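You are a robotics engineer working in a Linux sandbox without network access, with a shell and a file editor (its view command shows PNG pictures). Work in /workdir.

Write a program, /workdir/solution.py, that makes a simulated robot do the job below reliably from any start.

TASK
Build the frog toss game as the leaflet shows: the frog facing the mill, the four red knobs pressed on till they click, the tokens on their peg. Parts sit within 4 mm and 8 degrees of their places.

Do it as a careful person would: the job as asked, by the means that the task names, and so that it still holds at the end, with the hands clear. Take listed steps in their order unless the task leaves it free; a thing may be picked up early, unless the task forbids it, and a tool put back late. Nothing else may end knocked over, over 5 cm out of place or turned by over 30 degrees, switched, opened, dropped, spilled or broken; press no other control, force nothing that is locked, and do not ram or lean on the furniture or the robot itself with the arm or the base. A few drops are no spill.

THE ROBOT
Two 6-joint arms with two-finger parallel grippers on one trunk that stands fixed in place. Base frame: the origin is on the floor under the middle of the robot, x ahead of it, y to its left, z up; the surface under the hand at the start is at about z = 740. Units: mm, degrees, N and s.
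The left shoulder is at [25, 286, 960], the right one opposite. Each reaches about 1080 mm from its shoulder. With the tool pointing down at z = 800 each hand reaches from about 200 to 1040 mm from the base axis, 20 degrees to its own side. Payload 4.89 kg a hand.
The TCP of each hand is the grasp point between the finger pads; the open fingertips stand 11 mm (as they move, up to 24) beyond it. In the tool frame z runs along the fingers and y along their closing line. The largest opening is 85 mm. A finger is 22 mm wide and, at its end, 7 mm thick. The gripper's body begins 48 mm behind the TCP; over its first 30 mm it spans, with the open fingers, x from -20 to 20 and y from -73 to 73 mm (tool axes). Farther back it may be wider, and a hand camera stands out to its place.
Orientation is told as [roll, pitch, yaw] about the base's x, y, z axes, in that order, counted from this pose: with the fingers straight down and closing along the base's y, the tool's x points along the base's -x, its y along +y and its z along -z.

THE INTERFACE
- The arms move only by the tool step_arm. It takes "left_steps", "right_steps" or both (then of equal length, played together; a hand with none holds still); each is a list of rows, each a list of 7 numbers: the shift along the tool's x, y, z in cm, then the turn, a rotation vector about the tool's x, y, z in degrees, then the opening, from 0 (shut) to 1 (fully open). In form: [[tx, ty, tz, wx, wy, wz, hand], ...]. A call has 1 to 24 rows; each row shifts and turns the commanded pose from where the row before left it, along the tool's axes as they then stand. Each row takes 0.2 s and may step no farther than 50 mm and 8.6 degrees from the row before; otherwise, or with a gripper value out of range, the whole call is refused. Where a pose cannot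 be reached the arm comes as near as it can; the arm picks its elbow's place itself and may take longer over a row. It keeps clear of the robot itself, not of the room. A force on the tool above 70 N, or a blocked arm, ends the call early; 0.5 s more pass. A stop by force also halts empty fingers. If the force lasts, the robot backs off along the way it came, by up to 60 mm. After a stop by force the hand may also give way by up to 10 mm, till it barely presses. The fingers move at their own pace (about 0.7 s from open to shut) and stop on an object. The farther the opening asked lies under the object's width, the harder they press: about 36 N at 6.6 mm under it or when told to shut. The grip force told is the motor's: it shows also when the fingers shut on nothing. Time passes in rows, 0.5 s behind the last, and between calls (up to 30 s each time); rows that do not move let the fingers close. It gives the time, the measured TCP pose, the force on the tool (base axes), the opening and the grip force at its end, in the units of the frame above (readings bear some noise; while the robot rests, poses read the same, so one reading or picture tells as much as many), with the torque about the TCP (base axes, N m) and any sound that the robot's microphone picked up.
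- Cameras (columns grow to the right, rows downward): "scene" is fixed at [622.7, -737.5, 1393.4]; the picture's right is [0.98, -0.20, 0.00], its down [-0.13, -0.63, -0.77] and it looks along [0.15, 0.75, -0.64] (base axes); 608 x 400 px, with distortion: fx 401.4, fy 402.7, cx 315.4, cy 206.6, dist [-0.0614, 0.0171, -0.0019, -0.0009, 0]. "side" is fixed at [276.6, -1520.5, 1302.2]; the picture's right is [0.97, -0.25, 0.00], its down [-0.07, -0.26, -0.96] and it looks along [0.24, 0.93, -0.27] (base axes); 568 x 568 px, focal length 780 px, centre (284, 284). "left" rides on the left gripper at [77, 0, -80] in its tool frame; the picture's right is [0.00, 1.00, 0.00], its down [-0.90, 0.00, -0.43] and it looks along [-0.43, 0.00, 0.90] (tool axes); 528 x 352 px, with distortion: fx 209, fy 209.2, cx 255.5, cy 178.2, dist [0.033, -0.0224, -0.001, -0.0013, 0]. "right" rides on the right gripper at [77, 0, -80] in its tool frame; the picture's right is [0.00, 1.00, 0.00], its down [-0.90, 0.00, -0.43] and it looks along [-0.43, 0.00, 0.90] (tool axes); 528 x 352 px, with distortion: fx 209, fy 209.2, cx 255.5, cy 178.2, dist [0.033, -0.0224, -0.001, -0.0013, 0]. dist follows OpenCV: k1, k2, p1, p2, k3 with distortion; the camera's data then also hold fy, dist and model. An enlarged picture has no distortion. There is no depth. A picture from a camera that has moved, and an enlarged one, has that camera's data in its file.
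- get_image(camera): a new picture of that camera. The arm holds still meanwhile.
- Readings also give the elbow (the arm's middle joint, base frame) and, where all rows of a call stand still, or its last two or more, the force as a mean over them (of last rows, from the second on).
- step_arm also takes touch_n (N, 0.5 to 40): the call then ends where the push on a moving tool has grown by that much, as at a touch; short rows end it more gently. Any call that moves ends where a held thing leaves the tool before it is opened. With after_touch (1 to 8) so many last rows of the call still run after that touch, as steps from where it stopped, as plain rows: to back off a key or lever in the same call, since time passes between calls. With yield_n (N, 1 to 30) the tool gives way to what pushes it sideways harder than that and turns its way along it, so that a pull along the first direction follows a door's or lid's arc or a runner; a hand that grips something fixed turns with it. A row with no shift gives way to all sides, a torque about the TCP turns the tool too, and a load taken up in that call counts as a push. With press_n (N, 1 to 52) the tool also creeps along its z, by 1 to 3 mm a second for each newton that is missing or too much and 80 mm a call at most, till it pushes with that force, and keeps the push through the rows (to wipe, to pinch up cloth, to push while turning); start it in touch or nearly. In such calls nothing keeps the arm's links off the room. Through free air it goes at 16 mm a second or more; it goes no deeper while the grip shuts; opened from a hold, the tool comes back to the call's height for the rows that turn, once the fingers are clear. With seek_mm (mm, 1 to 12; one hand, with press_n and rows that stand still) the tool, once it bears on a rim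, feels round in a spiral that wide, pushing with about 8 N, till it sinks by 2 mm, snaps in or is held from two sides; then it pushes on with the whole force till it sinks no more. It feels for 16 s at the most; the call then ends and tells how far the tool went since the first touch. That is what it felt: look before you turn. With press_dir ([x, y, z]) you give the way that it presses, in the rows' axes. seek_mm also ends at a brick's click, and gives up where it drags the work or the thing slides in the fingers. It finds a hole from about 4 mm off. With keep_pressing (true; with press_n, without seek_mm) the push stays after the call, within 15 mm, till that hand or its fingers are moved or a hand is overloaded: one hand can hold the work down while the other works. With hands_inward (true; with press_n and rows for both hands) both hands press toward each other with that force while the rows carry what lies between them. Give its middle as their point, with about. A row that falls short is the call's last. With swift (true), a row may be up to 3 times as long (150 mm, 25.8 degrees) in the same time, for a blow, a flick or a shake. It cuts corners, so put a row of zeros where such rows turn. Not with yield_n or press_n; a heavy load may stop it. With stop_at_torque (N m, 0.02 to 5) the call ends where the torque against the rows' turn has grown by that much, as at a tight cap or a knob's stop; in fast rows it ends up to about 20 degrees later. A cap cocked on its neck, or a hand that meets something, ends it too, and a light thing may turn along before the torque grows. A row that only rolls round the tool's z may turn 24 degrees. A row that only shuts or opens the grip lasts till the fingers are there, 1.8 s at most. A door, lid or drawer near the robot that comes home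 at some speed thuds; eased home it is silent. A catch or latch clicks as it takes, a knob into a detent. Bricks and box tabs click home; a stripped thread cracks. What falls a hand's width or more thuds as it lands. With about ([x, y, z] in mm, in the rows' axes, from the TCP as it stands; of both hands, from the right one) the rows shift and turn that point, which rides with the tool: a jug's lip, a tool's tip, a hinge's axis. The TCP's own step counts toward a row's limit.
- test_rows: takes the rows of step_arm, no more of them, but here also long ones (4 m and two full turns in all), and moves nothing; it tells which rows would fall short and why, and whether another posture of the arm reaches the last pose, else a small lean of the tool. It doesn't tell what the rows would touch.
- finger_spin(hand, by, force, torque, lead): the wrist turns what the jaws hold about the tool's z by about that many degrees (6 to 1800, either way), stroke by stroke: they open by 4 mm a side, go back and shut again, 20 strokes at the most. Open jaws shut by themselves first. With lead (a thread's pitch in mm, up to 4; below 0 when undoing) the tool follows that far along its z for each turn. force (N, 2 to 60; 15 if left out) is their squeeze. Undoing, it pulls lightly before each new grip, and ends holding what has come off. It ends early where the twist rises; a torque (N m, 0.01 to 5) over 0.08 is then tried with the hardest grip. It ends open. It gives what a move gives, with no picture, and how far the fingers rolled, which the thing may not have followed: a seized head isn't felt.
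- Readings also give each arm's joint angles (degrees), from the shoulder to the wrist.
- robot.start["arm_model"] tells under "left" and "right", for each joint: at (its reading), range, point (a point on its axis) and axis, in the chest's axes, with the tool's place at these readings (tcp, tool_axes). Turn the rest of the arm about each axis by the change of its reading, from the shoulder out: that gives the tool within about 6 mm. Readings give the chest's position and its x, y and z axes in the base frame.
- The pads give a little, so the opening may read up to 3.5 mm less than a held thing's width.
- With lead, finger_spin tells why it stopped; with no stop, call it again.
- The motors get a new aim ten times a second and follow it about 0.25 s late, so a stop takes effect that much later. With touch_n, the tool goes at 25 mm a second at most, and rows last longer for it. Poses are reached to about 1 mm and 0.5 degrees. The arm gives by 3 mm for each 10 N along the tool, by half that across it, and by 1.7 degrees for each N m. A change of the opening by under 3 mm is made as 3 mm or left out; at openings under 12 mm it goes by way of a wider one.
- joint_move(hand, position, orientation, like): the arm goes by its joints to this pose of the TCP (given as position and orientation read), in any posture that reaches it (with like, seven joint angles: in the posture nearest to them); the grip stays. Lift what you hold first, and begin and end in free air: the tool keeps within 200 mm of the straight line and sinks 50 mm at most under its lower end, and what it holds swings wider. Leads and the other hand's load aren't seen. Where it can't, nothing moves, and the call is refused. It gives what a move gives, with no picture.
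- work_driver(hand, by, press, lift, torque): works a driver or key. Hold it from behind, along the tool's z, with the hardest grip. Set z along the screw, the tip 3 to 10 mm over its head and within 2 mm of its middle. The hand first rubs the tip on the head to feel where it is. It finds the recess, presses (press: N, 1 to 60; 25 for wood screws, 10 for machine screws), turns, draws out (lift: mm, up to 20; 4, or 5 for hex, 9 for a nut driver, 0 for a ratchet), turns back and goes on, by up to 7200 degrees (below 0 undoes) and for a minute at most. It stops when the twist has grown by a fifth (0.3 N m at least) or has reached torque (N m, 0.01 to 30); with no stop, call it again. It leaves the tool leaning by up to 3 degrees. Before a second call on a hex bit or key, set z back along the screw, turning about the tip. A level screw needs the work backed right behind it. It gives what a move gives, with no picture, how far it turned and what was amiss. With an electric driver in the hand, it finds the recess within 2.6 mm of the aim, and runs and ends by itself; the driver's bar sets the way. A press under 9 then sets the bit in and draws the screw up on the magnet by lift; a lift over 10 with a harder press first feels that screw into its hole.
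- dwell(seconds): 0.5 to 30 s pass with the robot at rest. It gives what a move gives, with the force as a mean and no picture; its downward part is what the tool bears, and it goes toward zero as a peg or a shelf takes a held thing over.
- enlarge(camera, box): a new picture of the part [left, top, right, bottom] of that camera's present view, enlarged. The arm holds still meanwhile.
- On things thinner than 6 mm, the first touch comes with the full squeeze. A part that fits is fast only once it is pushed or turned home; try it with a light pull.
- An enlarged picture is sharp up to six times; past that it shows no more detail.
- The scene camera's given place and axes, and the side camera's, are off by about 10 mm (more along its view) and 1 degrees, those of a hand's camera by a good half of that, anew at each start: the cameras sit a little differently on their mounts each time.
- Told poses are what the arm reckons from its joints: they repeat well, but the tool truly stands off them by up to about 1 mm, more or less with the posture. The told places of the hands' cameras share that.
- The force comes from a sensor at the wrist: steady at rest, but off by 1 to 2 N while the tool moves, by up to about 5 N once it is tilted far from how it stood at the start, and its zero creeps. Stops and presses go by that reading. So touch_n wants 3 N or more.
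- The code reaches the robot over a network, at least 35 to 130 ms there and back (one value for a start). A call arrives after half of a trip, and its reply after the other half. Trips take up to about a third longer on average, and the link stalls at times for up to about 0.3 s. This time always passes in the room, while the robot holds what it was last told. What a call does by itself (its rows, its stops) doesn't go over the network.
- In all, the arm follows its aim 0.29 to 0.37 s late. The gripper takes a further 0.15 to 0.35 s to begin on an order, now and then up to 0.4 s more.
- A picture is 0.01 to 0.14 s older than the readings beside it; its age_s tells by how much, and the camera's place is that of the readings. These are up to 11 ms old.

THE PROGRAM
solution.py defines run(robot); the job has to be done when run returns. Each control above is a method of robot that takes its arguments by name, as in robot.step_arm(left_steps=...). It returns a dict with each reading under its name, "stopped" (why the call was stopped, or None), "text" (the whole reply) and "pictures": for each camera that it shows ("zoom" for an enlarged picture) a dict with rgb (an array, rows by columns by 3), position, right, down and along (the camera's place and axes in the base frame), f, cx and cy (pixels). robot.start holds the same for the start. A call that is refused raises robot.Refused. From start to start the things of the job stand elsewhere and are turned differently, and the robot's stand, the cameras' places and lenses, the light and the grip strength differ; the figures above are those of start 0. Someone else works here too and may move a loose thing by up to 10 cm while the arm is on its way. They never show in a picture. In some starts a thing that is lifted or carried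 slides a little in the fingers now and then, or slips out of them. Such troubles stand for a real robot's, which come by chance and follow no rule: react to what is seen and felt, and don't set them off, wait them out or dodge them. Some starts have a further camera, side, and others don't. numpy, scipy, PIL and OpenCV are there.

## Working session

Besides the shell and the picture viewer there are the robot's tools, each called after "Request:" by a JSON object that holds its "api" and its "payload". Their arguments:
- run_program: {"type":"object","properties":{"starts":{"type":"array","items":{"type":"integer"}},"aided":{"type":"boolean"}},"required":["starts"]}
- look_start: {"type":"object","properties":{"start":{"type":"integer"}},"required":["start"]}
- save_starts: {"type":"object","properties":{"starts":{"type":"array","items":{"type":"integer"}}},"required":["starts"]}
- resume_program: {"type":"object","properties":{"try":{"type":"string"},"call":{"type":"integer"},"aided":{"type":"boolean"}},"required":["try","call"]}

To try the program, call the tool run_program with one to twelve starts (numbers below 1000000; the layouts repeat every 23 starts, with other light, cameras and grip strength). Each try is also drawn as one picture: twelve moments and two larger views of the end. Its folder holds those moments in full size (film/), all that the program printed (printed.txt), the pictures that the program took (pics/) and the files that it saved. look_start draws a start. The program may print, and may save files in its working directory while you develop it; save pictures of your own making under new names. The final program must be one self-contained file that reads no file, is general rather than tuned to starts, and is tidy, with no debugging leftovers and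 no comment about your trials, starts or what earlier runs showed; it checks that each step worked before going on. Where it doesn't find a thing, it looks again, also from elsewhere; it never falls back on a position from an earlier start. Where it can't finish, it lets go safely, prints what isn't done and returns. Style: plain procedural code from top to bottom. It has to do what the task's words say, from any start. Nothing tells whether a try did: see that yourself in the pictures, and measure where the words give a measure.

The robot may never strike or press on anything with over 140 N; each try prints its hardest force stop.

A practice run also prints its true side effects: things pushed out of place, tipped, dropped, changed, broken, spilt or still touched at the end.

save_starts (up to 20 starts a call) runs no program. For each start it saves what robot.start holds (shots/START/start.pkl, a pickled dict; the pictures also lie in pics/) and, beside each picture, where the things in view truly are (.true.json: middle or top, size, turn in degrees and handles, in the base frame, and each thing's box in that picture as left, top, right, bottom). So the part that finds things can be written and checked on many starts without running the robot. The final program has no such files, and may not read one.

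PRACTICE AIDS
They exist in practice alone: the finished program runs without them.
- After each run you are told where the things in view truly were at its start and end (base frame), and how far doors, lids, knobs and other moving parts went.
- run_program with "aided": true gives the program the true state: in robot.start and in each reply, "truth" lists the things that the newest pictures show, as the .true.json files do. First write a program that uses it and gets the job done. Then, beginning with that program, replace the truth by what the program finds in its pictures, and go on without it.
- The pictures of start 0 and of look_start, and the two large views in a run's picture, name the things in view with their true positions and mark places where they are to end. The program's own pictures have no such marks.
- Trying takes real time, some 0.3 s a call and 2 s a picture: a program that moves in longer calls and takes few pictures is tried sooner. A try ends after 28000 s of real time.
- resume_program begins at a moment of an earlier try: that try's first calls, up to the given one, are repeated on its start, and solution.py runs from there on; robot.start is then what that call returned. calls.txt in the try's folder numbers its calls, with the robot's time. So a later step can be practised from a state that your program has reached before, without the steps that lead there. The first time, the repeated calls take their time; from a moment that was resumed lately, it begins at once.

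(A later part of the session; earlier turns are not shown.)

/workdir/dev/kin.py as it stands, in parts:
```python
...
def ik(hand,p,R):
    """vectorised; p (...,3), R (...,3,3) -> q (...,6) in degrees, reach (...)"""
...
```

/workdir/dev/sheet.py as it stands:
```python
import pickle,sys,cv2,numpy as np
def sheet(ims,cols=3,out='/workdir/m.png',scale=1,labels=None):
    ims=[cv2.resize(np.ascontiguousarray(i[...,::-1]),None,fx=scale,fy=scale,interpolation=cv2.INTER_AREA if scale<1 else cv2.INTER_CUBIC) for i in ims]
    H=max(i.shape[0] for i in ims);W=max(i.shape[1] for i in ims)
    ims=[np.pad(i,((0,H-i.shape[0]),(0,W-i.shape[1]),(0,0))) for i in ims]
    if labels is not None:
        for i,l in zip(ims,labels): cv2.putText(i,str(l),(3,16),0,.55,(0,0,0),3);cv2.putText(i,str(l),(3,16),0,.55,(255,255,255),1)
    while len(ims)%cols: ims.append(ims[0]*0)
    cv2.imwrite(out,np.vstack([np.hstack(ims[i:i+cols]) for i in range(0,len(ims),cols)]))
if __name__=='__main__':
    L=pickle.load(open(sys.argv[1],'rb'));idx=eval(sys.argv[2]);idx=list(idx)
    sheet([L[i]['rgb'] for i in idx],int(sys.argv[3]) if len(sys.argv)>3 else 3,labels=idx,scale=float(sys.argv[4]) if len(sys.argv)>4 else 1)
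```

View /workdir/m.png

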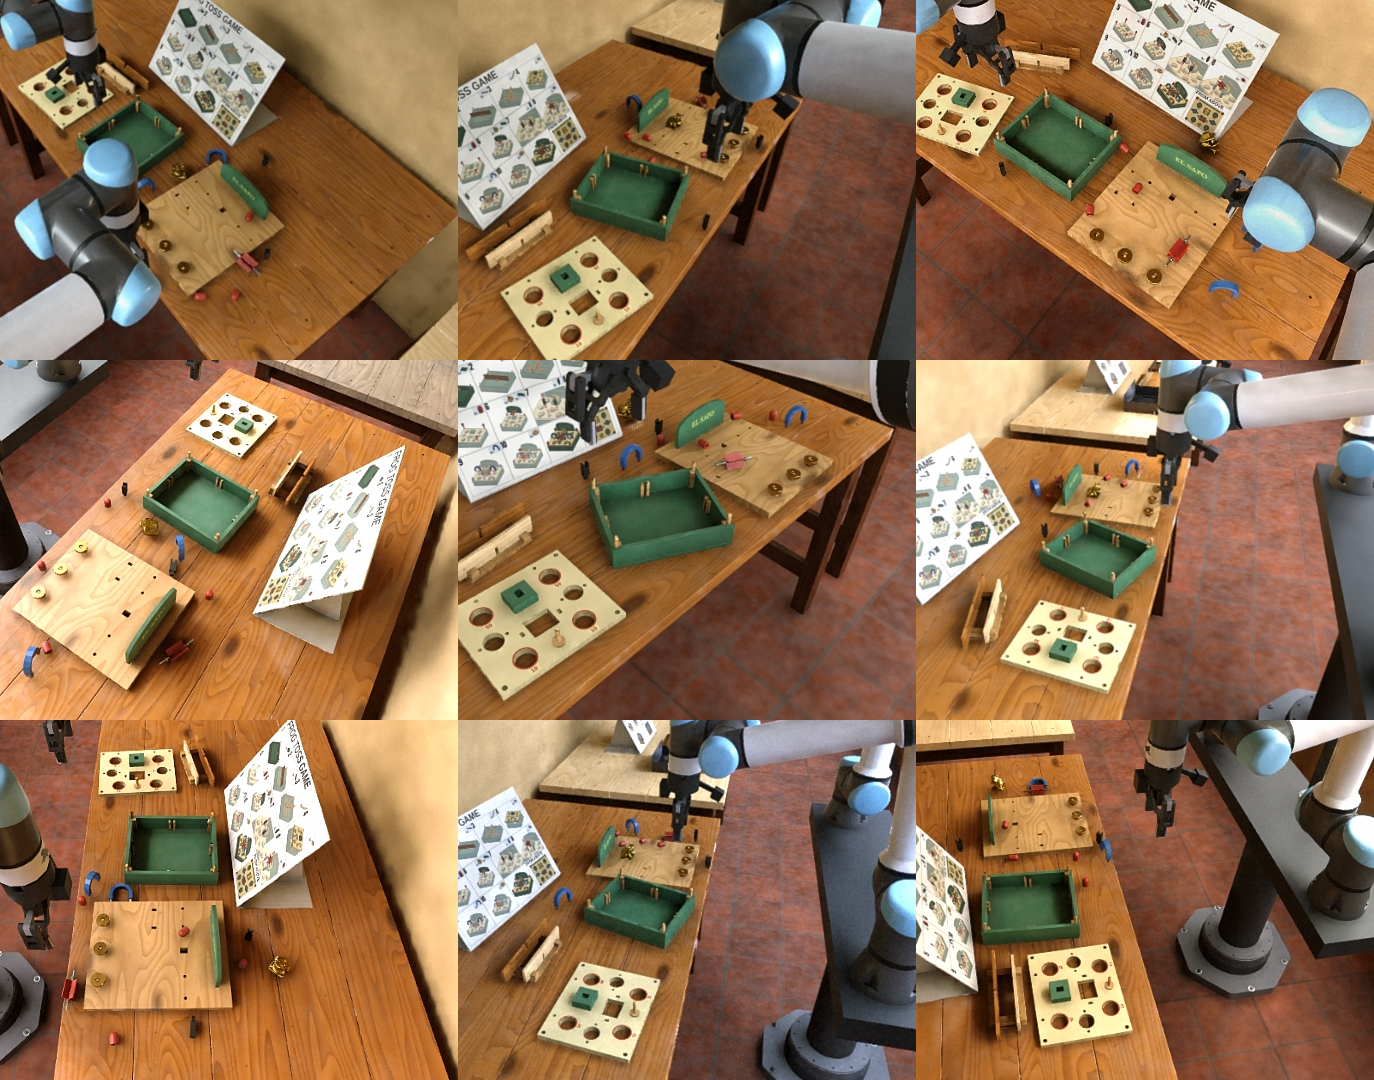

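```bash
cd /workdir; cat > src/a_base.py <<'E'
"""Builds the frog toss game: finds each part with the hand cameras, turns it upright and sets it in."""
import itertools
from types import SimpleNamespace

import cv2
import numpy as np
from scipy import ndimage
from scipy.optimize import least_squares
from scipy.spatial import ConvexHull, cKDTree
from scipy.spatial.transform import Rotation

X, Y, Z = np.eye(3)
BOTH = (-1, 1)
HANDS = ("left", "right")
OTHER = {"left": "right", "right": "left"}
TABLE = 740.0

world = SimpleNamespace()


class Trouble(Exception):
    """A step did not work out."""


# ---------------------------------------------------------------- poses (4 x 4, mm and degrees)

def norm(v):
    return np.linalg.norm(v, axis=-1)


def unit(v):
    return np.asarray(v, float) / np.maximum(norm(v), 1e-12)[..., None]


def turn(vector):
    return Rotation.from_rotvec(np.array(vector, float), degrees=True).as_matrix()


def turn_of(R):
    return Rotation.from_matrix(R).as_rotvec(degrees=True)


def pose(place=(0, 0, 0), axes=np.eye(3)):
    place, axes = np.asarray(place, float), np.asarray(axes, float)
    T = np.zeros(np.broadcast_shapes(place.shape[:-1], axes.shape[:-2]) + (4, 4))
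    T[..., :3, :3], T[..., :3, 3], T[..., 3, 3] = axes, place, 1
    return T


def spun(degrees, axis=Z):
    return pose(axes=turn(np.multiply.outer(degrees, axis)))


def inv(T):
    return np.linalg.inv(T)


def carry(T, points):
    return np.asarray(points, float) @ np.swapaxes(T[..., :3, :3], -1, -2) + T[..., None, :3, 3]


def point(T, place):
    return T[..., :3, :3] @ np.asarray(place, float) + T[..., :3, 3]


def shifted(T, by):
    return pose(T[..., :3, 3] + by, T[..., :3, :3])


def turned_about(T, vector, centre):
    R = turn(vector)
    return pose(centre + R @ (T[:3, 3] - centre), R @ T[:3, :3])


def angle(a, b):
    return np.degrees(np.arccos(np.clip((unit(a) * unit(b)).sum(-1), -1, 1)))


def heading(v):
    return np.degrees(np.arctan2(v[1], v[0]))


def turn_onto(a, b):
    """The least turn, as a rotation vector, that brings direction a onto b."""
    return unit(np.cross(a, b) + 1e-9 * np.cross(a, (0.3, 0.5, 0.8))) * angle(a, b)[..., None]


def grid(*values):
    return np.array(list(itertools.product(*map(np.atleast_1d, values))), float)


# ---------------------------------------------------------------- shapes, made of convex solids

def box(x, y, z):
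    """Each argument is a range, or a width that lies evenly about zero."""
    return grid(*[s if np.ndim(s) else (-s / 2, s / 2) for s in (x, y, z)])


def circle(radius, z, at=(0, 0), sides=24):
    a = np.arange(sides) * 2 * np.pi / sides
    return np.c_[at[0] + radius * np.cos(a), at[1] + radius * np.sin(a), np.full(sides, float(z))]


def rectangle(width, depth, z, at=(0, 0)):
    return box(width, depth, (z,))[[0, 1, 3, 2]] + (*at, 0)


def lathe(profile, at=(0, 0), sides=24):
    return np.vstack([circle(radius, z, at, sides) for radius, z in profile])


def plate(outline, y):
    """An outline in the x-z plane, drawn out over a thickness in y."""
    return np.array([(x, side * y / 2, z) for x, z in outline for side in BOTH], float)


def egg(centre, radii, pitch=0.0):
    ball = lathe([(np.sin(a), np.cos(a)) for a in np.radians(np.arange(11.25, 180, 22.5))], sides=16)
    return (ball * radii * 1.013) @ turn(X * pitch).T + centre


def bounded(planes):
    return SimpleNamespace(planes=np.vstack(planes), starts=np.cumsum([0] + [len(p) for p in planes[:-1]]))


def shape(solids, holes=(), step=1.0):
    """Planes and edge samples of convex solids. A hole or a marking is (rim, outward normal of its face)."""
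    planes, rough, edges = [], [], []
    few = unit(np.delete(grid(*[(-1, 0, 1)] * 3), 13, 0))
    for corners in solids:
        hull = ConvexHull(corners)
        planes.append(hull.equations[np.unique(hull.equations.round(5) + 0.0, axis=0, return_index=True)[1]])
        rough.append(planes[-1] if len(planes[-1]) < 36 else np.c_[few, -(corners @ few.T).max(0)])
        normals = hull.equations[:, :3]
        for i, k in itertools.product(range(len(normals)), range(3)):
            j = hull.neighbors[i, k]
            if i < j and normals[i] @ normals[j] < 0.99999:
                sharp = normals[i] @ normals[j] < 0.82 and len(planes[-1]) < 90
                edges.append((*corners[np.delete(hull.simplices[i], k)], normals[i], normals[j], (sharp, 0, 0)))
    for rim, normal in holes:
        edges += [(a, b, normal, normal, (1, 1, 0)) for a, b in zip(rim, np.roll(rim, 1, 0))]
    a, b, n1, n2, flags = np.array(edges).transpose(1, 0, 2)
    count = np.maximum(1, np.round(norm(b - a) / step)).astype(int)
    i = np.repeat(np.arange(len(a)), count)
    at = a[i] + np.concatenate([(np.arange(n) + 0.5) / n for n in count])[:, None] * (b - a)[i]
    model = bounded(planes)
    bare = [distance_to(model, at + 0.15 * n - 0.15 * unit(m - (n * m).sum(1)[:, None] * n)) > 0.05
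            for n, m in ((n1[i], n2[i]), (n2[i], n1[i]))]
    keep = bare[0] & bare[1] | (flags[i, 1] > 0)
    model.at, i = at[keep], i[keep]
    model.along, model.n1, model.n2, model.sharp = ((b - a) / count[:, None])[i], n1[i], n2[i], flags[i, 0] > 0
    model.rough, model.corners = bounded(rough), np.vstack(solids)
    model.low, model.high = model.corners.min(0), model.corners.max(0)
    model.middle = (model.low + model.high) / 2
    model.radius = norm(model.corners - model.middle).max()
    model.dots = spread(np.vstack([model.corners, model.at]), 110)
    return model


def spread(points, count):
    """So many of the points, as far apart as may be."""
    chosen, gaps = [], norm(points - points.mean(0))
    for _ in range(count):
        chosen.append(points[gaps.argmax()])
        gaps = np.minimum(gaps if len(chosen) > 1 else np.inf, norm(points - chosen[-1]))
    return np.array(chosen)


def distance_to(model, points):
    """How far points lie outside a shape (negative inside); near corners it tells a little less."""
    parts = [np.maximum.reduceat(some @ model.planes[:, :3].T + model.planes[:, 3], model.starts, axis=1).min(1)
             for some in np.array_split(points, len(points) // 2000 + 1)]
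    return np.concatenate(parts)


def hidden_by(model, points, eye, grow):
    """Which points the shape, grown by so much, hides from the eye (all in the shape's frame)."""
    normals, offsets = model.planes[:, :3], model.planes[:, 3] - grow
    here, there = points @ normals.T + offsets, normals @ eye + offsets
    with np.errstate(divide="ignore", invalid="ignore"):
        t = here / (here - there)
    enter = np.maximum.reduceat(np.where(here > 0, np.where(there > 0, 2, t), 0), model.starts, axis=1)
    leave = np.minimum.reduceat(np.where((here <= 0) & (there > 0), t, 1), model.starts, axis=1)
    return (enter < leave).any(1)
E
cat > src/b_parts.py <<'E'


# ---------------------------------------------------------------- the parts (origin at the bottom centre)

CORNERS = grid((-110, 110), (-90, 90))


def cabinet_shape():
    solids = [box(240, 200, (0, 10))]
    for s in BOTH:
        solids += [box(240, (s * 90, s * 100), (10, 50)), box((s * 110, s * 120), 180, (10, 50))]
        for u in BOTH:
            guide = plate([(u * 3.3, 10), (u * 9.3, 10), (u * 9.3, 43), (u * 5.3, 43), (u * 3.3, 40)], 7)
            solids += [guide + (0, s * 86.5, 0), guide[:, [1, 0, 2]] + (s * 106.5, 0, 0),
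                       box((s * 100, s * 110), (u * 80, u * 90), (10, 50)),
                       lathe([(4, 50), (4, 71), (3, 73)], (s * 110, u * 90))]
    return shape(solids, step=2)


def divider_shape(length, bridge):
    ends = [plate([(s * length / 2, 2), (s * (length / 2 - 2), 0), (s * 3.35, 0), (s * 3.35, 38), (s * length / 2, 38)], 6)
            for s in BOTH]
    return shape(ends + [box(6.7, 6, bridge)], step=1.5)


def deck_shape():
    solids = [box(240, 200, (0, 12)), box(48, (18, 62), (12, 30)),
              lathe([(11, 12), (11, 16)], (0, -75)), lathe([(4, 16), (4, 44), (3, 46)], (0, -75))]
    rims = [rectangle(50, 40, 12, (0, -24)), rectangle(12.6, 16.8, 30, (0, 40))]
    rims += [circle(4.4, 12, at) for at in CORNERS]
    for s in BOTH:
        rims += [circle(3.8, 12, (s * 60, 88)), circle(3.3, 12, (s * 55, -6)), circle(3.3, 12, (s * 105, -6)),
                 rectangle(6.6, 10.6, 12, (s * 37, -24)), circle(17.5, 12, (s * 80, -6), 48),
                 circle(20.5, 12, (s * 70, 52), 48), circle(20.5, 12, (s * 58, -66), 48)]
    return shape(solids, [(rim, Z) for rim in rims], step=1.5)


def knob_shape():
    dome = [(9, 12), (9.5, 15.5), (9.3, 17.8), (8.4, 20.5), (6.6, 22.8), (3.9, 24.4), (1, 25)]
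    return shape([lathe([(9, 0), (9, 12)]), lathe(dome)], [(circle(4.4, 0), -Z)])


def frog_shape():
    solids = [box(12, 16, (0, 12)), box(40, 38, (12, 15)), egg((0, 4.3, 28), (15.85, 18.5, 13.1), -27.6),
              egg((0, -8.7, 44.8), (15.25, 14.55, 5.1), -33.8), egg((0, -11.7, 33.5), (15.4, 13.75, 4.3), 9.8)]
    for s in BOTH:
        solids += [egg((s * 8, -6.7, 50.25), (3.9, 3.9, 3.9)), egg((s * 14.4, 8.1, 22.15), (6.05, 11.4, 8)),
                   egg((s * 13.8, -11.1, 22.5), (3.2, 3.2, 9.9), -27.7)]
    return shape(solids)


def board_shape():
    top = [(90 * np.cos(a), 61 + 30 * np.sin(a)) for a in np.radians(np.arange(0, 181, 15))]
    pins = [lathe([(3.5, 0), (3.5, 11)], (s * 60, 0)) for s in BOTH]
    return shape([plate([(-90, 11), (90, 11)] + top, 8)] + pins, step=1.5)


def post_shape():
    cheeks = [plate([(s * 3, 34), (s * 8, 34), (s * 8, 44), (s * 5, 44), (s * 3, 40)], 12)[:, [1, 0, 2]] for s in BOTH]
    return shape([box(6, 10, (0, 11)), box(12, 16, (11, 34))] + cheeks)


def mill_shape():
    rounds = [lathe([(2.5, -46), (2.5, 46)])] + [lathe([(5, s * 26.5), (5, s * 29.5)]) for s in BOTH]
    return shape([r[:, [2, 0, 1]] for r in rounds] + [carry(spun(s * 45, X), box(42, 36, 2.7)) for s in BOTH])


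def arch(radii, degrees):
    return [(r * np.cos(a), 27 + r * np.sin(a)) for r in radii for a in np.radians(degrees)]


def bridge_shape():
    solids = [plate(arch((21, 29), (a, a + 22.5)), 14) for a in np.arange(0, 180, 22.5)]
    for s in BOTH:
        solids += [box((s * 21, s * 29), 14, (11, 27)), lathe([(3, 0), (3, 11)], (s * 25, 0))]
    return shape(solids)


def token_shape():
    return shape([lathe([(16, 0), (16, 7)], sides=32)], [(circle(5.3, 7), Z), (circle(5.3, 0), -Z)])
E
cat > src/c_arm.py <<'E'


# ---------------------------------------------------------------- the arms

MIRROR = {"left": np.array([1.0, 1, 1]), "right": np.array([1.0, -1, 1])}
SHOULDER = np.array([60.0, 420.0, 960.0])
UPPER_ARM, FOREARM, SIDEWAYS, WRIST, HAND = 425.0, 392.1, 134.0, 100.0, 242.1
CAMERA = pose((77, 0, -80), np.array([(0, 1, 0), (-0.9026, 0, -0.4304), (-0.4304, 0, 0.9026)]).T)


def wrist_axes(swing, lean):
    """Directions out along the arm's plane, across it, and along the middle wrist joint."""
    out = np.stack([np.cos(swing), np.sin(swing), 0 * swing], -1)
    return out, np.cross(Z, out), out * np.cos(lean)[..., None] + Z * np.sin(lean)[..., None]


def posture(hand, T):
    """How the arm stands for tool poses: the angles that set the tool's axes, its joints, and what it has to spare."""
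    z, x = T[..., :3, 2] * MIRROR[hand], T[..., :3, 0] * MIRROR[hand]
    w = T[..., :3, 3] * MIRROR[hand] - HAND * z - SHOULDER
    swing = np.arctan2(w[..., 1], w[..., 0]) + np.arcsin(SIDEWAYS / np.maximum(norm(w[..., :2]), SIDEWAYS))
    lean = np.arctan2(z[..., 0] * np.cos(swing) + z[..., 1] * np.sin(swing), -z[..., 2])
    out, across, e = wrist_axes(swing, lean)
    side = np.arcsin(np.clip((z * across).sum(-1), -1, 1))
    roll = np.arctan2(-(x * np.cross(e, z)).sum(-1), -(x * e).sum(-1))
    end = w - WRIST * e + SIDEWAYS * across
    bend = np.arccos(np.clip((norm(end) ** 2 - UPPER_ARM ** 2 - FOREARM ** 2) / (2 * UPPER_ARM * FOREARM), -1, 1))
    rise = np.arctan2((end * out).sum(-1), end[..., 2]) - np.arctan2(FOREARM * np.sin(bend), UPPER_ARM + FOREARM * np.cos(bend))
    elbow = UPPER_ARM * (out * np.sin(rise)[..., None] + Z * np.cos(rise)[..., None])
    joints = np.stack([0 * w, elbow, end, w - WRIST * e, w], -2)
    limits = [814 - norm(end), norm(end) - 300, 172 - np.degrees(abs(roll)), 68 - np.degrees(abs(side)),
              85 - np.degrees(abs(lean)), 265 - np.degrees(rise + bend + lean)]
    return SimpleNamespace(angles=np.stack([swing, lean, side, roll], -1), joints=(joints + SHOULDER) * MIRROR[hand],
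                           spare=np.min(limits, 0))


def tool_axes(hand, angles):
    swing, lean, side, roll = np.moveaxis(angles, -1, 0)
    out, across, e = wrist_axes(swing, lean)
    z = np.cross(across, e) * np.cos(side)[..., None] + across * np.sin(side)[..., None]
    x = -e * np.cos(roll)[..., None] - np.cross(e, z) * np.sin(roll)[..., None]
    x, z = x * MIRROR[hand], z * MIRROR[hand]
    return np.stack([x, np.cross(z, x), z], -1)


def fingertip(gap):
    """How far the fingertips stand beyond the TCP."""
    return 24 - 57.15 + np.sqrt(57.15 ** 2 - (gap / 2 - 6.2) ** 2)


def gripper_balls(gap):
    """Balls (x, y, z, radius) that cover the gripper, in its own frame."""
    y, z = gap / 2, fingertip(gap)
    knuckle = np.array([np.interp(gap, (0, 38, 85), v) for v in ((56, 62, 63), (-66, -77, -90))])
    finger = [grid((-6.8, 0, 6.8), (y + 2, y + 5), z - 2, 2), grid((-9, -3, 3, 9), (y + 2, y + 5), z - 5, 2),
              grid((-7.5, 0, 7.5), y + 3.5, z - np.array([10, 16, 23, 30]), 3.6),
              grid((-7.5, 0, 7.5), y + 9.5, z - np.array([10.5, 18, 28, 38]), 4),
              grid((-11, 0, 11), y + 25, z - 49, 8), grid((-11, 0, 11), y + 10, z - 46, 8),
              grid((-10, 10), (y + 25 + knuckle[0]) / 2, (z - 49 + knuckle[1]) / 2, 10), grid((-10, 10), *knuckle, 11),
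              grid((-10, 10), (0, 17), -58, 12), grid(0, 22, -80, 25)]
    body = [(0, 0, -120, 48), (-44, 0, -97, 19), (-44, 0, -116, 19), (81, 0, -100, 27), (52, 0, -114, 18)]
    return np.vstack(finger + [f * (1, -1, 1, 1) for f in finger] + [body])


def arm_balls(hand, T, gap):
    """Centres and radii of balls that cover the arm and its gripper."""
    shoulder, elbow, end, wrist1, wrist2 = np.moveaxis(posture(hand, T).joints, -2, 0)
    links = [(shoulder, elbow, (0.6, 1.0), 150), (elbow, end, (0.3, 0.5, 0.7, 0.85, 1.05), 66), (end, wrist1, (0.5, 1, 1.2), 62),
             (wrist1, wrist2, (0.5, 1, 1.15), 62), (wrist2, T[..., :3, 3], (-0.1, 0.17, 0.33), 56)]
    centres = np.stack([a + s * (b - a) for a, b, shares, _ in links for s in shares], -2)
    radii = [radius for *_, shares, radius in links for _ in shares]
    gripper = gripper_balls(gap)
    return np.concatenate([centres, carry(T, gripper[:, :3])], -2), np.r_[radii, gripper[:, 3]]


def tool(hand):
    axes = Rotation.from_euler("xyz", world.now[hand + "_orientation"], degrees=True).as_matrix()
    return pose(world.now[hand + "_position"], axes * (-1, 1, -1))


def finger_gap(hand):
    return world.now[hand + "_finger_gap"]


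def sweep(hand, A, B, fine=1):
    """Tool poses from A to B, a row apart: the TCP goes straight while the wrist's joints turn evenly."""
    a, b = posture(hand, A).angles, posture(hand, B).angles
    axes = tool_axes(hand, np.linspace(a, b, 21))
    turning = 20 * norm(turn_of(axes[1:] @ axes[:-1].transpose(0, 2, 1))).max()
    count = fine * int(max(norm(B[:3, 3] - A[:3, 3]) / 45, turning / 8) + 1)
    return pose(np.linspace(A[:3, 3], B[:3, 3], count + 1), tool_axes(hand, np.linspace(a, b, count + 1)))[1:]


def follow(hand, path, rest=2, **options):
    """Moves the tool through poses and lets it come to rest. Tells why it was stopped, if it was."""
    steps = inv(np.array([tool(hand), *path[:-1]])) @ np.array(path)
    rows = np.vstack([np.c_[steps[:, :3, 3] / 10, turn_of(steps[:, :3, :3])], np.zeros((rest, 6))])
    rows = np.c_[rows, np.full(len(rows), world.opening[hand] / 85)].tolist()
    for first in range(0, len(rows), 24):
        world.now = world.robot.step_arm(**{hand + "_steps": rows[first:first + 24]}, **options)
        if world.now["stopped"]:
            return world.now["stopped"]
    return None


def go(hand, T, **options):
    return follow(hand, sweep(hand, tool(hand), T), **options)


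def set_fingers(hand, gap):
    world.opening[hand] = float(np.clip(gap, 0, 85))
    follow(hand, [tool(hand)])
E
cat > dev/build.py <<'E'
import sys,glob
def source(names=None):
    return ''.join(open(f).read() for f in sorted(glob.glob('/workdir/src/*.py')) if names is None or f.split('/')[-1][0] in names)
E
cat > dev/t2.py <<'E'
import sys,time; sys.path.insert(0,'/workdir/dev')
import build; exec(build.source())
import kin
np.set_printoptions(suppress=True,precision=2,linewidth=150)
for h in HANDS:
    T=pose([700,50,800],turn([20,-10,0])@turn(Z*50)@np.diag([-1,1,-1.]))
    p=posture(h,T);print(kin.ik(h,T[:3,3],T[:3,:3]),np.degrees(p.angles),p.spare,abs(tool_axes(h,p.angles)-T[:3,:3]).max());print(p.joints)
print(posture('left',pose([592.1,142.8,1053.2],np.diag([-1,1,-1.]))).joints)
for f in (cabinet_shape,deck_shape,knob_shape,frog_shape,board_shape,post_shape,mill_shape,bridge_shape,token_shape):
    t=time.time();m=f();print(f.__name__,len(m.planes),len(m.rough.planes),len(m.at),m.radius,round(time.time()-t,2))
# rest poses
for f in (frog_shape,post_shape,bridge_shape,knob_shape,mill_shape):
    m=f();g=grid(*[np.arange(a+.5,b,1.) for a,b in zip(m.low,m.high)]);c=g[distance_to(m,g)<0].mean(0);print(f.__name__,'com',c)
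    h=ConvexHull(m.corners);E=h.equations;out={}
    for e in np.unique(E.round(4),axis=0):
        hh=-(e[:3]@c+e[3]);p=c+hh*e[:3]
        o=(E[:,:3]@e[:3]<.9999);mg=-((E[o,:3]@p+E[o,3])/np.sqrt(1-np.minimum((E[o,:3]@e[:3])**2,.9999))).max()
        if mg>.3: print('   down',e[:3],'tilt %.0f'%angle(e[:3],-Z),'h %.1f margin %.1f'%(hh,mg))
E
python dev/t2.py | awk 'NR<75'
```

```text
(array([ 26.78,  47.8 ,  76.59, 124.29, 112.36,  76.8 ]), np.float64(641.6259789046417)) [-26.78  -0.09  22.36  76.8 ] 45.63949281437916 1.1102230246251565e-16
[[  60.    420.    960.  ]
 [ 341.06  278.13 1245.49]
 [ 629.92  132.31 1024.05]
 [ 569.54   12.68 1024.05]
 [ 658.81  -32.38 1023.9 ]]
(array([ 22.09,  46.67,  84.33, 148.16,  75.44, -25.7 ]), np.float64(606.0478610674996)) [-22.09  17.16 -14.56 -25.7 ] 53.44424703799848 3.3306690738754696e-16
[[  60.   -420.    960.  ]
 [ 346.46 -303.75 1251.63]
 [ 620.66 -192.47  994.39]
 [ 570.28  -68.31  994.39]
 [ 658.81  -32.38 1023.9 ]]
[[  60.    420.    960.  ]
 [ 157.24  394.65 1372.95]
 [ 529.14  297.69 1295.3 ]
 [ 495.33  168.03 1295.3 ]
 [ 592.1   142.8  1295.3 ]]
cabinet_shape 310 214 3084 160.41274886990746 0.08
deck_shape 88 64 3040 157.88920165736477 0.02
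knob_shape 172 52 1032 15.402921800749363 0.02
frog_shape 1038 246 4598 32.524082378458125 0.16
board_shape 69 69 1103 96.46890690787369 0.01
post_shape 26 26 400 24.166091947189145 0.01
mill_shape 90 90 2080 46.06788469204984 0.02
bridge_shape 112 112 1096 39.59797974644666 0.01
token_shape 34 34 464 16.378339354159202 0.01
frog_shape com [-0.09  0.2  26.43]
   down [-0.98 -0.07  0.18] tilt 100 h 18.9 margin 3.8
   down [-0.87  0.24  0.43] tilt 116 h 19.4 margin 1.3
   down [-0.65  0.   -0.76] tilt 41 h 23.9 margin 5.7
   down [-0.55 -0.82  0.18] tilt 100 h 24.6 margin 2.0
   down [-0.43  0.64  0.63] tilt 129 h 17.9 margin 0.6
   down [-0.42  0.65  0.63] tilt 129 h 17.9 margin 0.8
   down [-0.11  0.68  0.73] tilt 137 h 17.4 margin 0.4
   down [-0.06  0.67  0.74] tilt 138 h 17.4 margin 0.3
   down [ 0.   -0.95 -0.31] tilt 72 h 22.7 margin 7.7
   down [-0.   -0.74 -0.68] tilt 47 h 23.9 margin 2.3
   down [ 0.  0. -1.] tilt 0 h 26.4 margin 5.9
   down [0.   0.66 0.76] tilt 139 h 17.4 margin 0.7
   down [ 0.    0.74 -0.68] tilt 47 h 23.6 margin 2.1
   down [-0.    0.96 -0.27] tilt 74 h 22.0 margin 1.2
   down [0.42 0.65 0.63] tilt 129 h 17.9 margin 0.6
   down [0.43 0.64 0.63] tilt 129 h 18.0 margin 0.4
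   down [ 0.55 -0.82  0.18] tilt 100 h 24.7 margin 1.9
   down [ 0.65 -0.   -0.76] tilt 41 h 24.0 margin 5.9
   down [0.87 0.24 0.43] tilt 116 h 19.6 margin 1.3
   down [ 0.98 -0.07  0.18] tilt 100 h 19.0 margin 3.8
post_shape com [ 0.    0.   23.57]
   down [-1. -0. -0.] tilt 90 h 6.0 margin 8.0
   down [ 0. -1.  0.] tilt 90 h 8.0 margin 6.0
   down [-0. -0. -1.] tilt 0 h 23.6 margin 3.0
   down [-0. -0.  1.] tilt 180 h 20.4 margin 6.0
   down [ 0.  1. -0.] tilt 90 h 8.0 margin 6.0
   down [ 1. -0. -0.] tilt 90 h 6.0 margin 8.0
bridge_shape com [-0.07  0.   34.23]
   down [-0.56  0.    0.83] tilt 146 h 22.4 margin 1.7
   down [-0.2  -0.    0.98] tilt 169 h 21.3 margin 4.3
   down [ 0. -1. -0.] tilt 90 h 7.0 margin 21.3
   down [-0. -0. -1.] tilt 0 h 34.2 margin 3.0
   down [-0.  1. -0.] tilt 90 h 7.0 margin 21.3
   down [ 0.2  -0.    0.98] tilt 169 h 21.4 margin 4.2
   down [ 0.56 -0.    0.83] tilt 146 h 22.5 margin 1.6
knob_shape com [ 0.    0.   11.49]
   down [-0.99 -0.13 -0.03] tilt 88 h 9.3 margin 1.2
   down [-0.99  0.13 -0.03] tilt 88 h 9.3 margin 1.2
   down [-0.92 -0.38 -0.03] tilt 88 h 9.3 margin 1.2
   down [-0.92  0.38 -0.03] tilt 88 h 9.3 margin 1.2
   down [-0.79 -0.61 -0.03] tilt 88 h 9.3 margin 1.2
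   down [-0.79  0.61 -0.03] tilt 88 h 9.3 margin 1.2
   down [-0.61 -0.79 -0.03] tilt 88 h 9.3 margin 1.2
   down [-0.61  0.79 -0.03] tilt 88 h 9.3 margin 1.2
   down [-0.38 -0.92 -0.03] tilt 88 h 9.3 margin 1.2
   down [-0.38  0.92 -0.03] tilt 88 h 9.3 margin 1.2
   down [-0.2  -0.03  0.98] tilt 168 h 13.4 margin 0.4
```

```bash
cd /workdir; cat > src/d_eye.py <<'E'


# ---------------------------------------------------------------- pictures

LENS = SimpleNamespace(f=209.0, centre=np.array([255.5, 178.2]), size=np.array([528, 352]))


def enlarge(hand, middle, zoom):
    """An enlarged picture about a pixel of the hand camera's view."""
    size = np.ceil(LENS.size / zoom)
    corner = np.clip(middle - size / 2, 0, LENS.size - size).round()
    told = world.robot.enlarge(camera=hand, box=[int(v) for v in (*corner, *(corner + size))])["pictures"]["zoom"]
    axes = Rotation.from_matrix(np.c_[told["right"], told["down"], told["along"]] @ CAMERA[:3, :3].T).as_matrix()
    T = pose(world.now[hand + "_position"], axes)
    return SimpleNamespace(rgb=told["rgb"], f=told["f"], centre=np.array([told["cx"], told["cy"]]) - 0.5, hand=hand,
                           tool=T, eye=T @ world.mount[hand], gap=finger_gap(hand))


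def project(picture, points):
    seen = (points - picture.eye[:3, 3]) @ picture.eye[:3, :3]
    return seen[..., :2] / np.maximum(seen[..., 2:], 1) * picture.f + picture.centre


def rays(picture, pixels):
    return np.c_[(pixels - picture.centre) / picture.f, np.ones(len(pixels))]


def station(target, azimuth, tilt, distance, roll=0.0):
    """The tool pose that has a target in the clear part of the camera's view, seen along an azimuth."""
    view = turn(Z * azimuth) @ turn(Y * -tilt)
    axes = view @ turn(Z * roll) @ turn(Y * 10) * (-1, 1, -1)
    return pose(target + view @ Z * distance - axes @ CAMERA[:3, 3], axes)
E
cat > solution.py <<'E'
import sys,pickle; sys.path.insert(0,'/workdir/dev')
import build; exec(build.source('abcd'))
def run(robot):
    world.robot=robot;world.now=robot.start;world.opening={h:85. for h in HANDS};world.mount={h:CAMERA for h in HANDS}
    park=lambda h: go(h,pose((430,560,1080)*MIRROR[h],np.diag([-1.,1,-1])))
    L=[]
    e0=robot.enlarge;told=[]
    park('right')
    for h in HANDS:
        s=MIRROR[h][1]
        for k,(az,tilt,d) in enumerate([(0,45,430),(90,45,430),(60,25,450),(120,22,470),(0,5,430),(-60,25,450),(-120,22,470),(-90,45,430)]):
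            T=station(np.array([760,230*s,740.]),az*s,tilt,d)
            print(h,k,T[:3,3].round(),posture(h,T).spare.round(),np.degrees(posture(h,T).angles).round())
            if posture(h,T).spare<0: continue
            print(go(h,T),(tool(h)[:3,3]-T[:3,3]).round(1))
            for m in grid((100,260,420),(62,165)):
                p=enlarge(h,m,2.8);p.k=k;p.reading=tool(h);L.append(p)
        park(h)
    pickle.dump(L,open('log.pkl','wb'))
E
```

```text
(no output)
```

Request:
{"api": "run_program", "payload": {"starts": [13]}}

```text
start 13: the program ran to its end; ended at 50 s after 87 calls; force stops 0; side effects: none; picture: runs/010_start13/film.png
truly, at the start (base frame, mm): green game cabinet middle [741.0, 214.0, 776.0], turned 175.0 degrees; long divider middle [936.0, 443.0, 767.0], turned -91.0 degrees; short divider middle [892.0, 444.0, 767.0], turned -91.0 degrees; cream game deck middle [653.0, 567.0, 763.0], turned -94.0 degrees; green back board middle [835.0, -155.0, 790.0], turned -90.0 degrees; brass frog middle [670.0, 72.0, 758.0], turned 54.0 degrees; black mill post middle [546.0, 134.0, 762.0], turned -157.0 degrees; blue bridge middle [670.0, -355.0, 768.0], turned -63.0 degrees; black mill post middle [784.0, 9.0, 746.0], turned 133.0 degrees; blue bridge middle [772.0, 59.0, 768.0], turned 131.0 degrees; red paddle mill middle [905.0, -165.0, 754.0], turned -110.0 degrees; brass token middle [573.0, -80.0, 769.0], turned -90.0 degrees; brass token middle [573.0, -155.0, 769.0], turned -90.0 degrees; brass token middle [573.0, -230.0, 769.0], turned -90.0 degrees; red corner knob middle [895.0, -7.0, 753.0], turned -70.0 degrees; red corner knob middle [667.0, -313.0, 749.0], turned -115.0 degrees
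truly, at the end (base frame, mm): green game cabinet middle [741.0, 214.0, 776.0], turned 175.0 degrees; long divider middle [936.0, 443.0, 767.0], turned -91.0 degrees; short divider middle [892.0, 444.0, 767.0], turned -91.0 degrees; cream game deck middle [653.0, 567.0, 763.0], turned -94.0 degrees; green back board middle [835.0, -155.0, 790.0], turned -90.0 degrees; brass frog middle [670.0, 72.0, 758.0], turned 54.0 degrees; black mill post middle [546.0, 134.0, 762.0], turned -157.0 degrees; blue bridge middle [670.0, -355.0, 768.0], turned -63.0 degrees; black mill post middle [784.0, 9.0, 746.0], turned 133.0 degrees; blue bridge middle [772.0, 59.0, 768.0], turned 131.0 degrees; red paddle mill middle [905.0, -165.0, 754.0], turned -110.0 degrees; brass token middle [573.0, -80.0, 769.0], turned -90.0 degrees; brass token middle [573.0, -155.0, 769.0], turned -90.0 degrees; brass token middle [573.0, -230.0, 769.0], turned -90.0 degrees; red corner knob middle [895.0, -7.0, 753.0], turned -70.0 degrees; red corner knob middle [667.0, -313.0, 749.0], turned -115.0 degrees
left 0 [ 565.  230. 1023.] 50.0 [-8. 35.  5.  7.]
None [0.4 0.3 0.3]
left 1 [ 760.   35. 1023.] -9.0 [-28. -18.  30. 123.]
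left 2 [ 712.  148. 1090.] 53.0 [-17.   4.  15.  76.]
None [-0.7 -1.4 -0.3]
left 3 [ 802.  157. 1114.] -9.0 [-12.  -8.   9. 133.]
left 4 [ 792.  230. 1082.] 52.0 [-4. -5. -0.  4.]
None [-0.3  0.1  0.7]
left 5 [ 712.  312. 1090.] 54.0 [  8.   6. -14. -67.]
None [ 0.5 -0.1  0.1]
left 6 [ 802.  303. 1114.] 41.0 [   5.   -7.  -10. -125.]
None [-0.8 -0.  -0.5]
left 7 [ 760.  425. 1023.] 36.0 [  22.  -15.  -32. -117.]
None [1.  0.8 1. ]
right 0 [ 565. -230. 1023.] 50.0 [-8. 35.  5.  7.]
None [0.4 0.1 0.1]
right 1 [ 760.  -35. 1023.] -9.0 [-28. -18.  30. 123.]
right 2 [ 712. -148. 1090.] 53.0 [-17.   4.  15.  76.]
None [ 0.7 -0.1 -0.4]
right 3 [ 802. -157. 1114.] -9.0 [-12.  -8.   9. 133.]
right 4 [ 792. -230. 1082.] 52.0 [-4. -5. -0.  4.]
None [-0.3  0.   0.3]
right 5 [ 712. -312. 1090.] 54.0 [  8.   6. -14. -67.]
None [-0.2 -0.5 -0.2]
right 6 [ 802. -303. 1114.] 41.0 [   5.   -7.  -10. -125.]
None [ 0.1  0.2 -0.3]
right 7 [ 760. -425. 1023.] 36.0 [  22.  -15.  -32. -117.]
None [-0.1  0.2  0.6]
```

```bash
cd /workdir; python - <<'E'
import sys; sys.path.insert(0,'/workdir/dev')
from sheet import sheet
import pickle
L=pickle.load(open('/workdir/runs/010_start13/log.pkl','rb'))
R=[p for p in L if p.hand=='right']
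o=[0,2,4,1,3,5]
sheet([R[6*k+i].rgb for k in (0,2,4) for i in o],3,scale=.75)
print(R[0].f,R[0].rgb.shape)
E
```

```text
553.1 (354, 528, 3)
```

View /workdir/m.png

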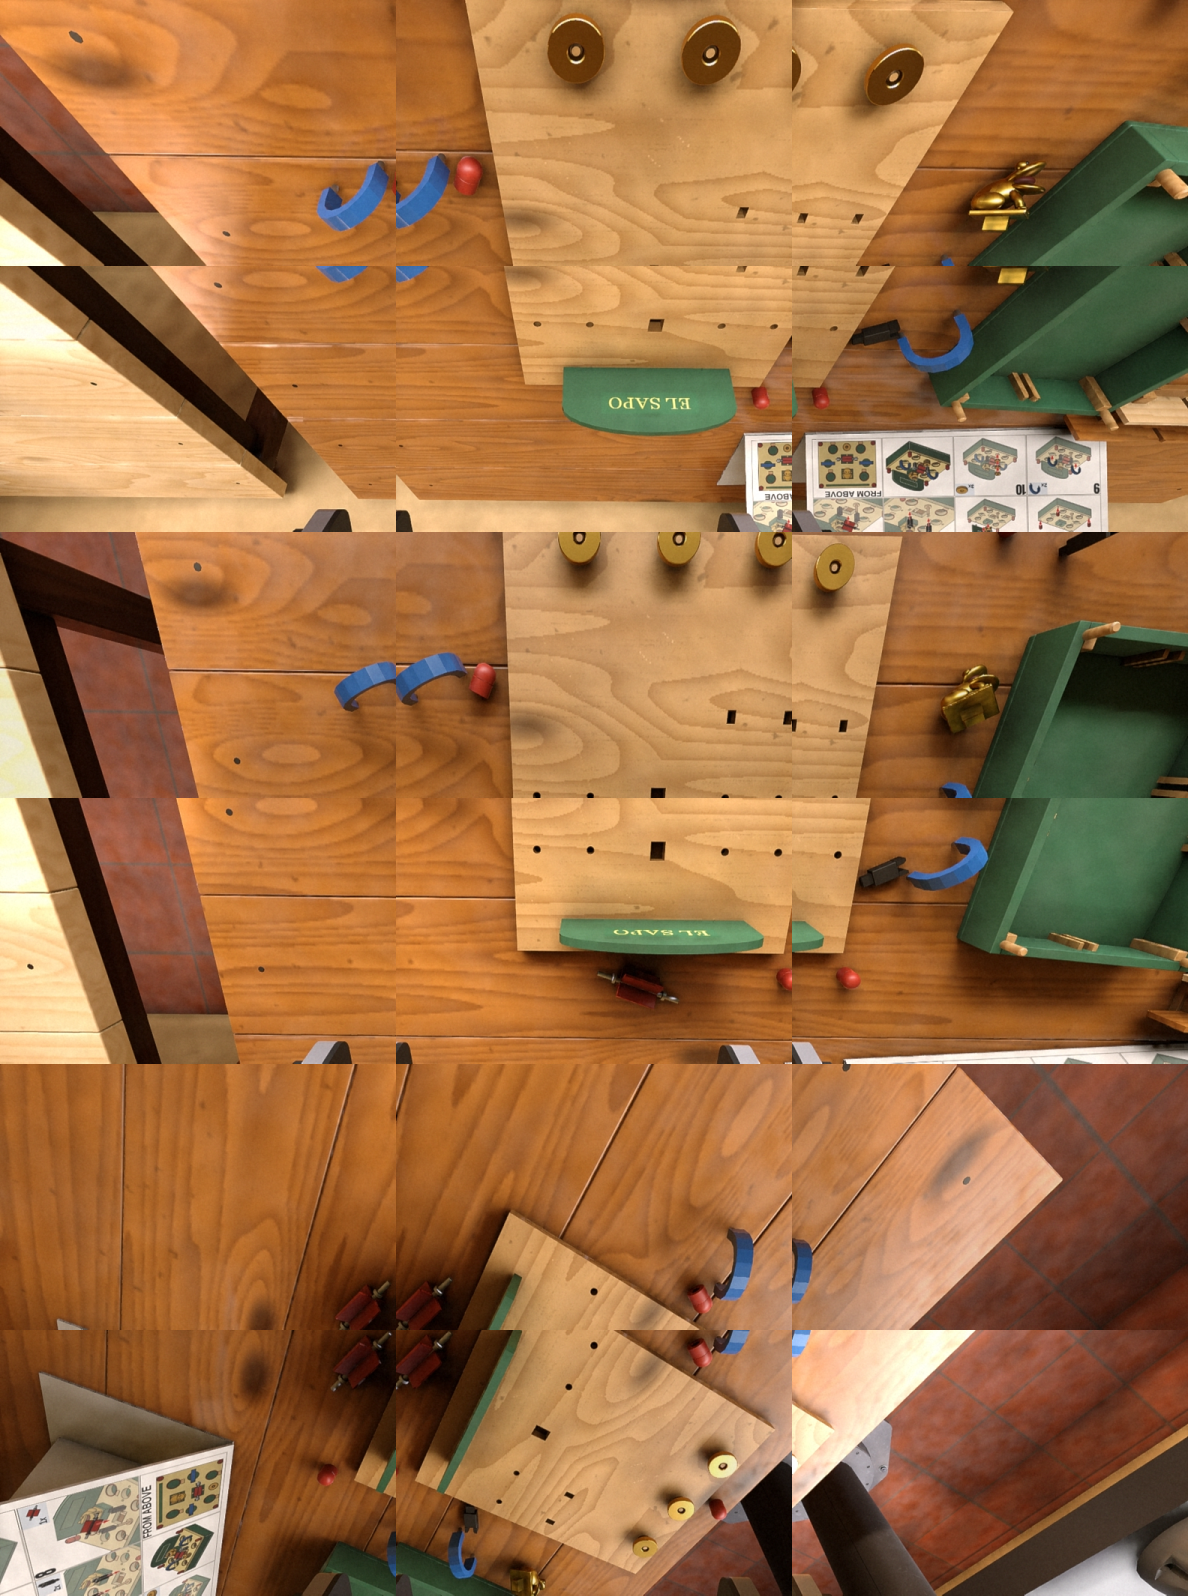

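```bash
cd /workdir; cat > solution.py <<'E'
import sys,pickle; sys.path.insert(0,'/workdir/dev')
import build; exec(build.source('abcd'))
def run(robot):
    world.robot=robot;world.now=robot.start;world.opening={h:85. for h in HANDS};world.mount={h:CAMERA for h in HANDS}
    park=lambda h: go(h,pose((430,560,1080)*MIRROR[h],np.diag([-1.,1,-1])))
    L=[]
    park('right')
    for h in HANDS:
        s=MIRROR[h][1]
        for k,(x,y,az,tilt,d) in enumerate([(720,230,0,38,430),(720,260,75,35,430),(740,260,135,15,430),(830,200,0,5,420),(740,200,-135,22,440),(780,200,-75,35,430)]):
            T=station(np.array([x,y*s,740.]),az*s,tilt,d)
            if posture(h,T).spare<0: print('skip',k);continue
            r=go(h,T)
            if r: print(r)
            for m in grid((100,260,420),(62,165)):
                p=enlarge(h,m,2.8);p.k=k;p.reading=tool(h);L.append(p)
        park(h)
    pickle.dump(L,open('log.pkl','wb'))
E
df -h /workdir | tail -1
```

```text
/dev/vda        252G  1.8G   80G   3% /
```

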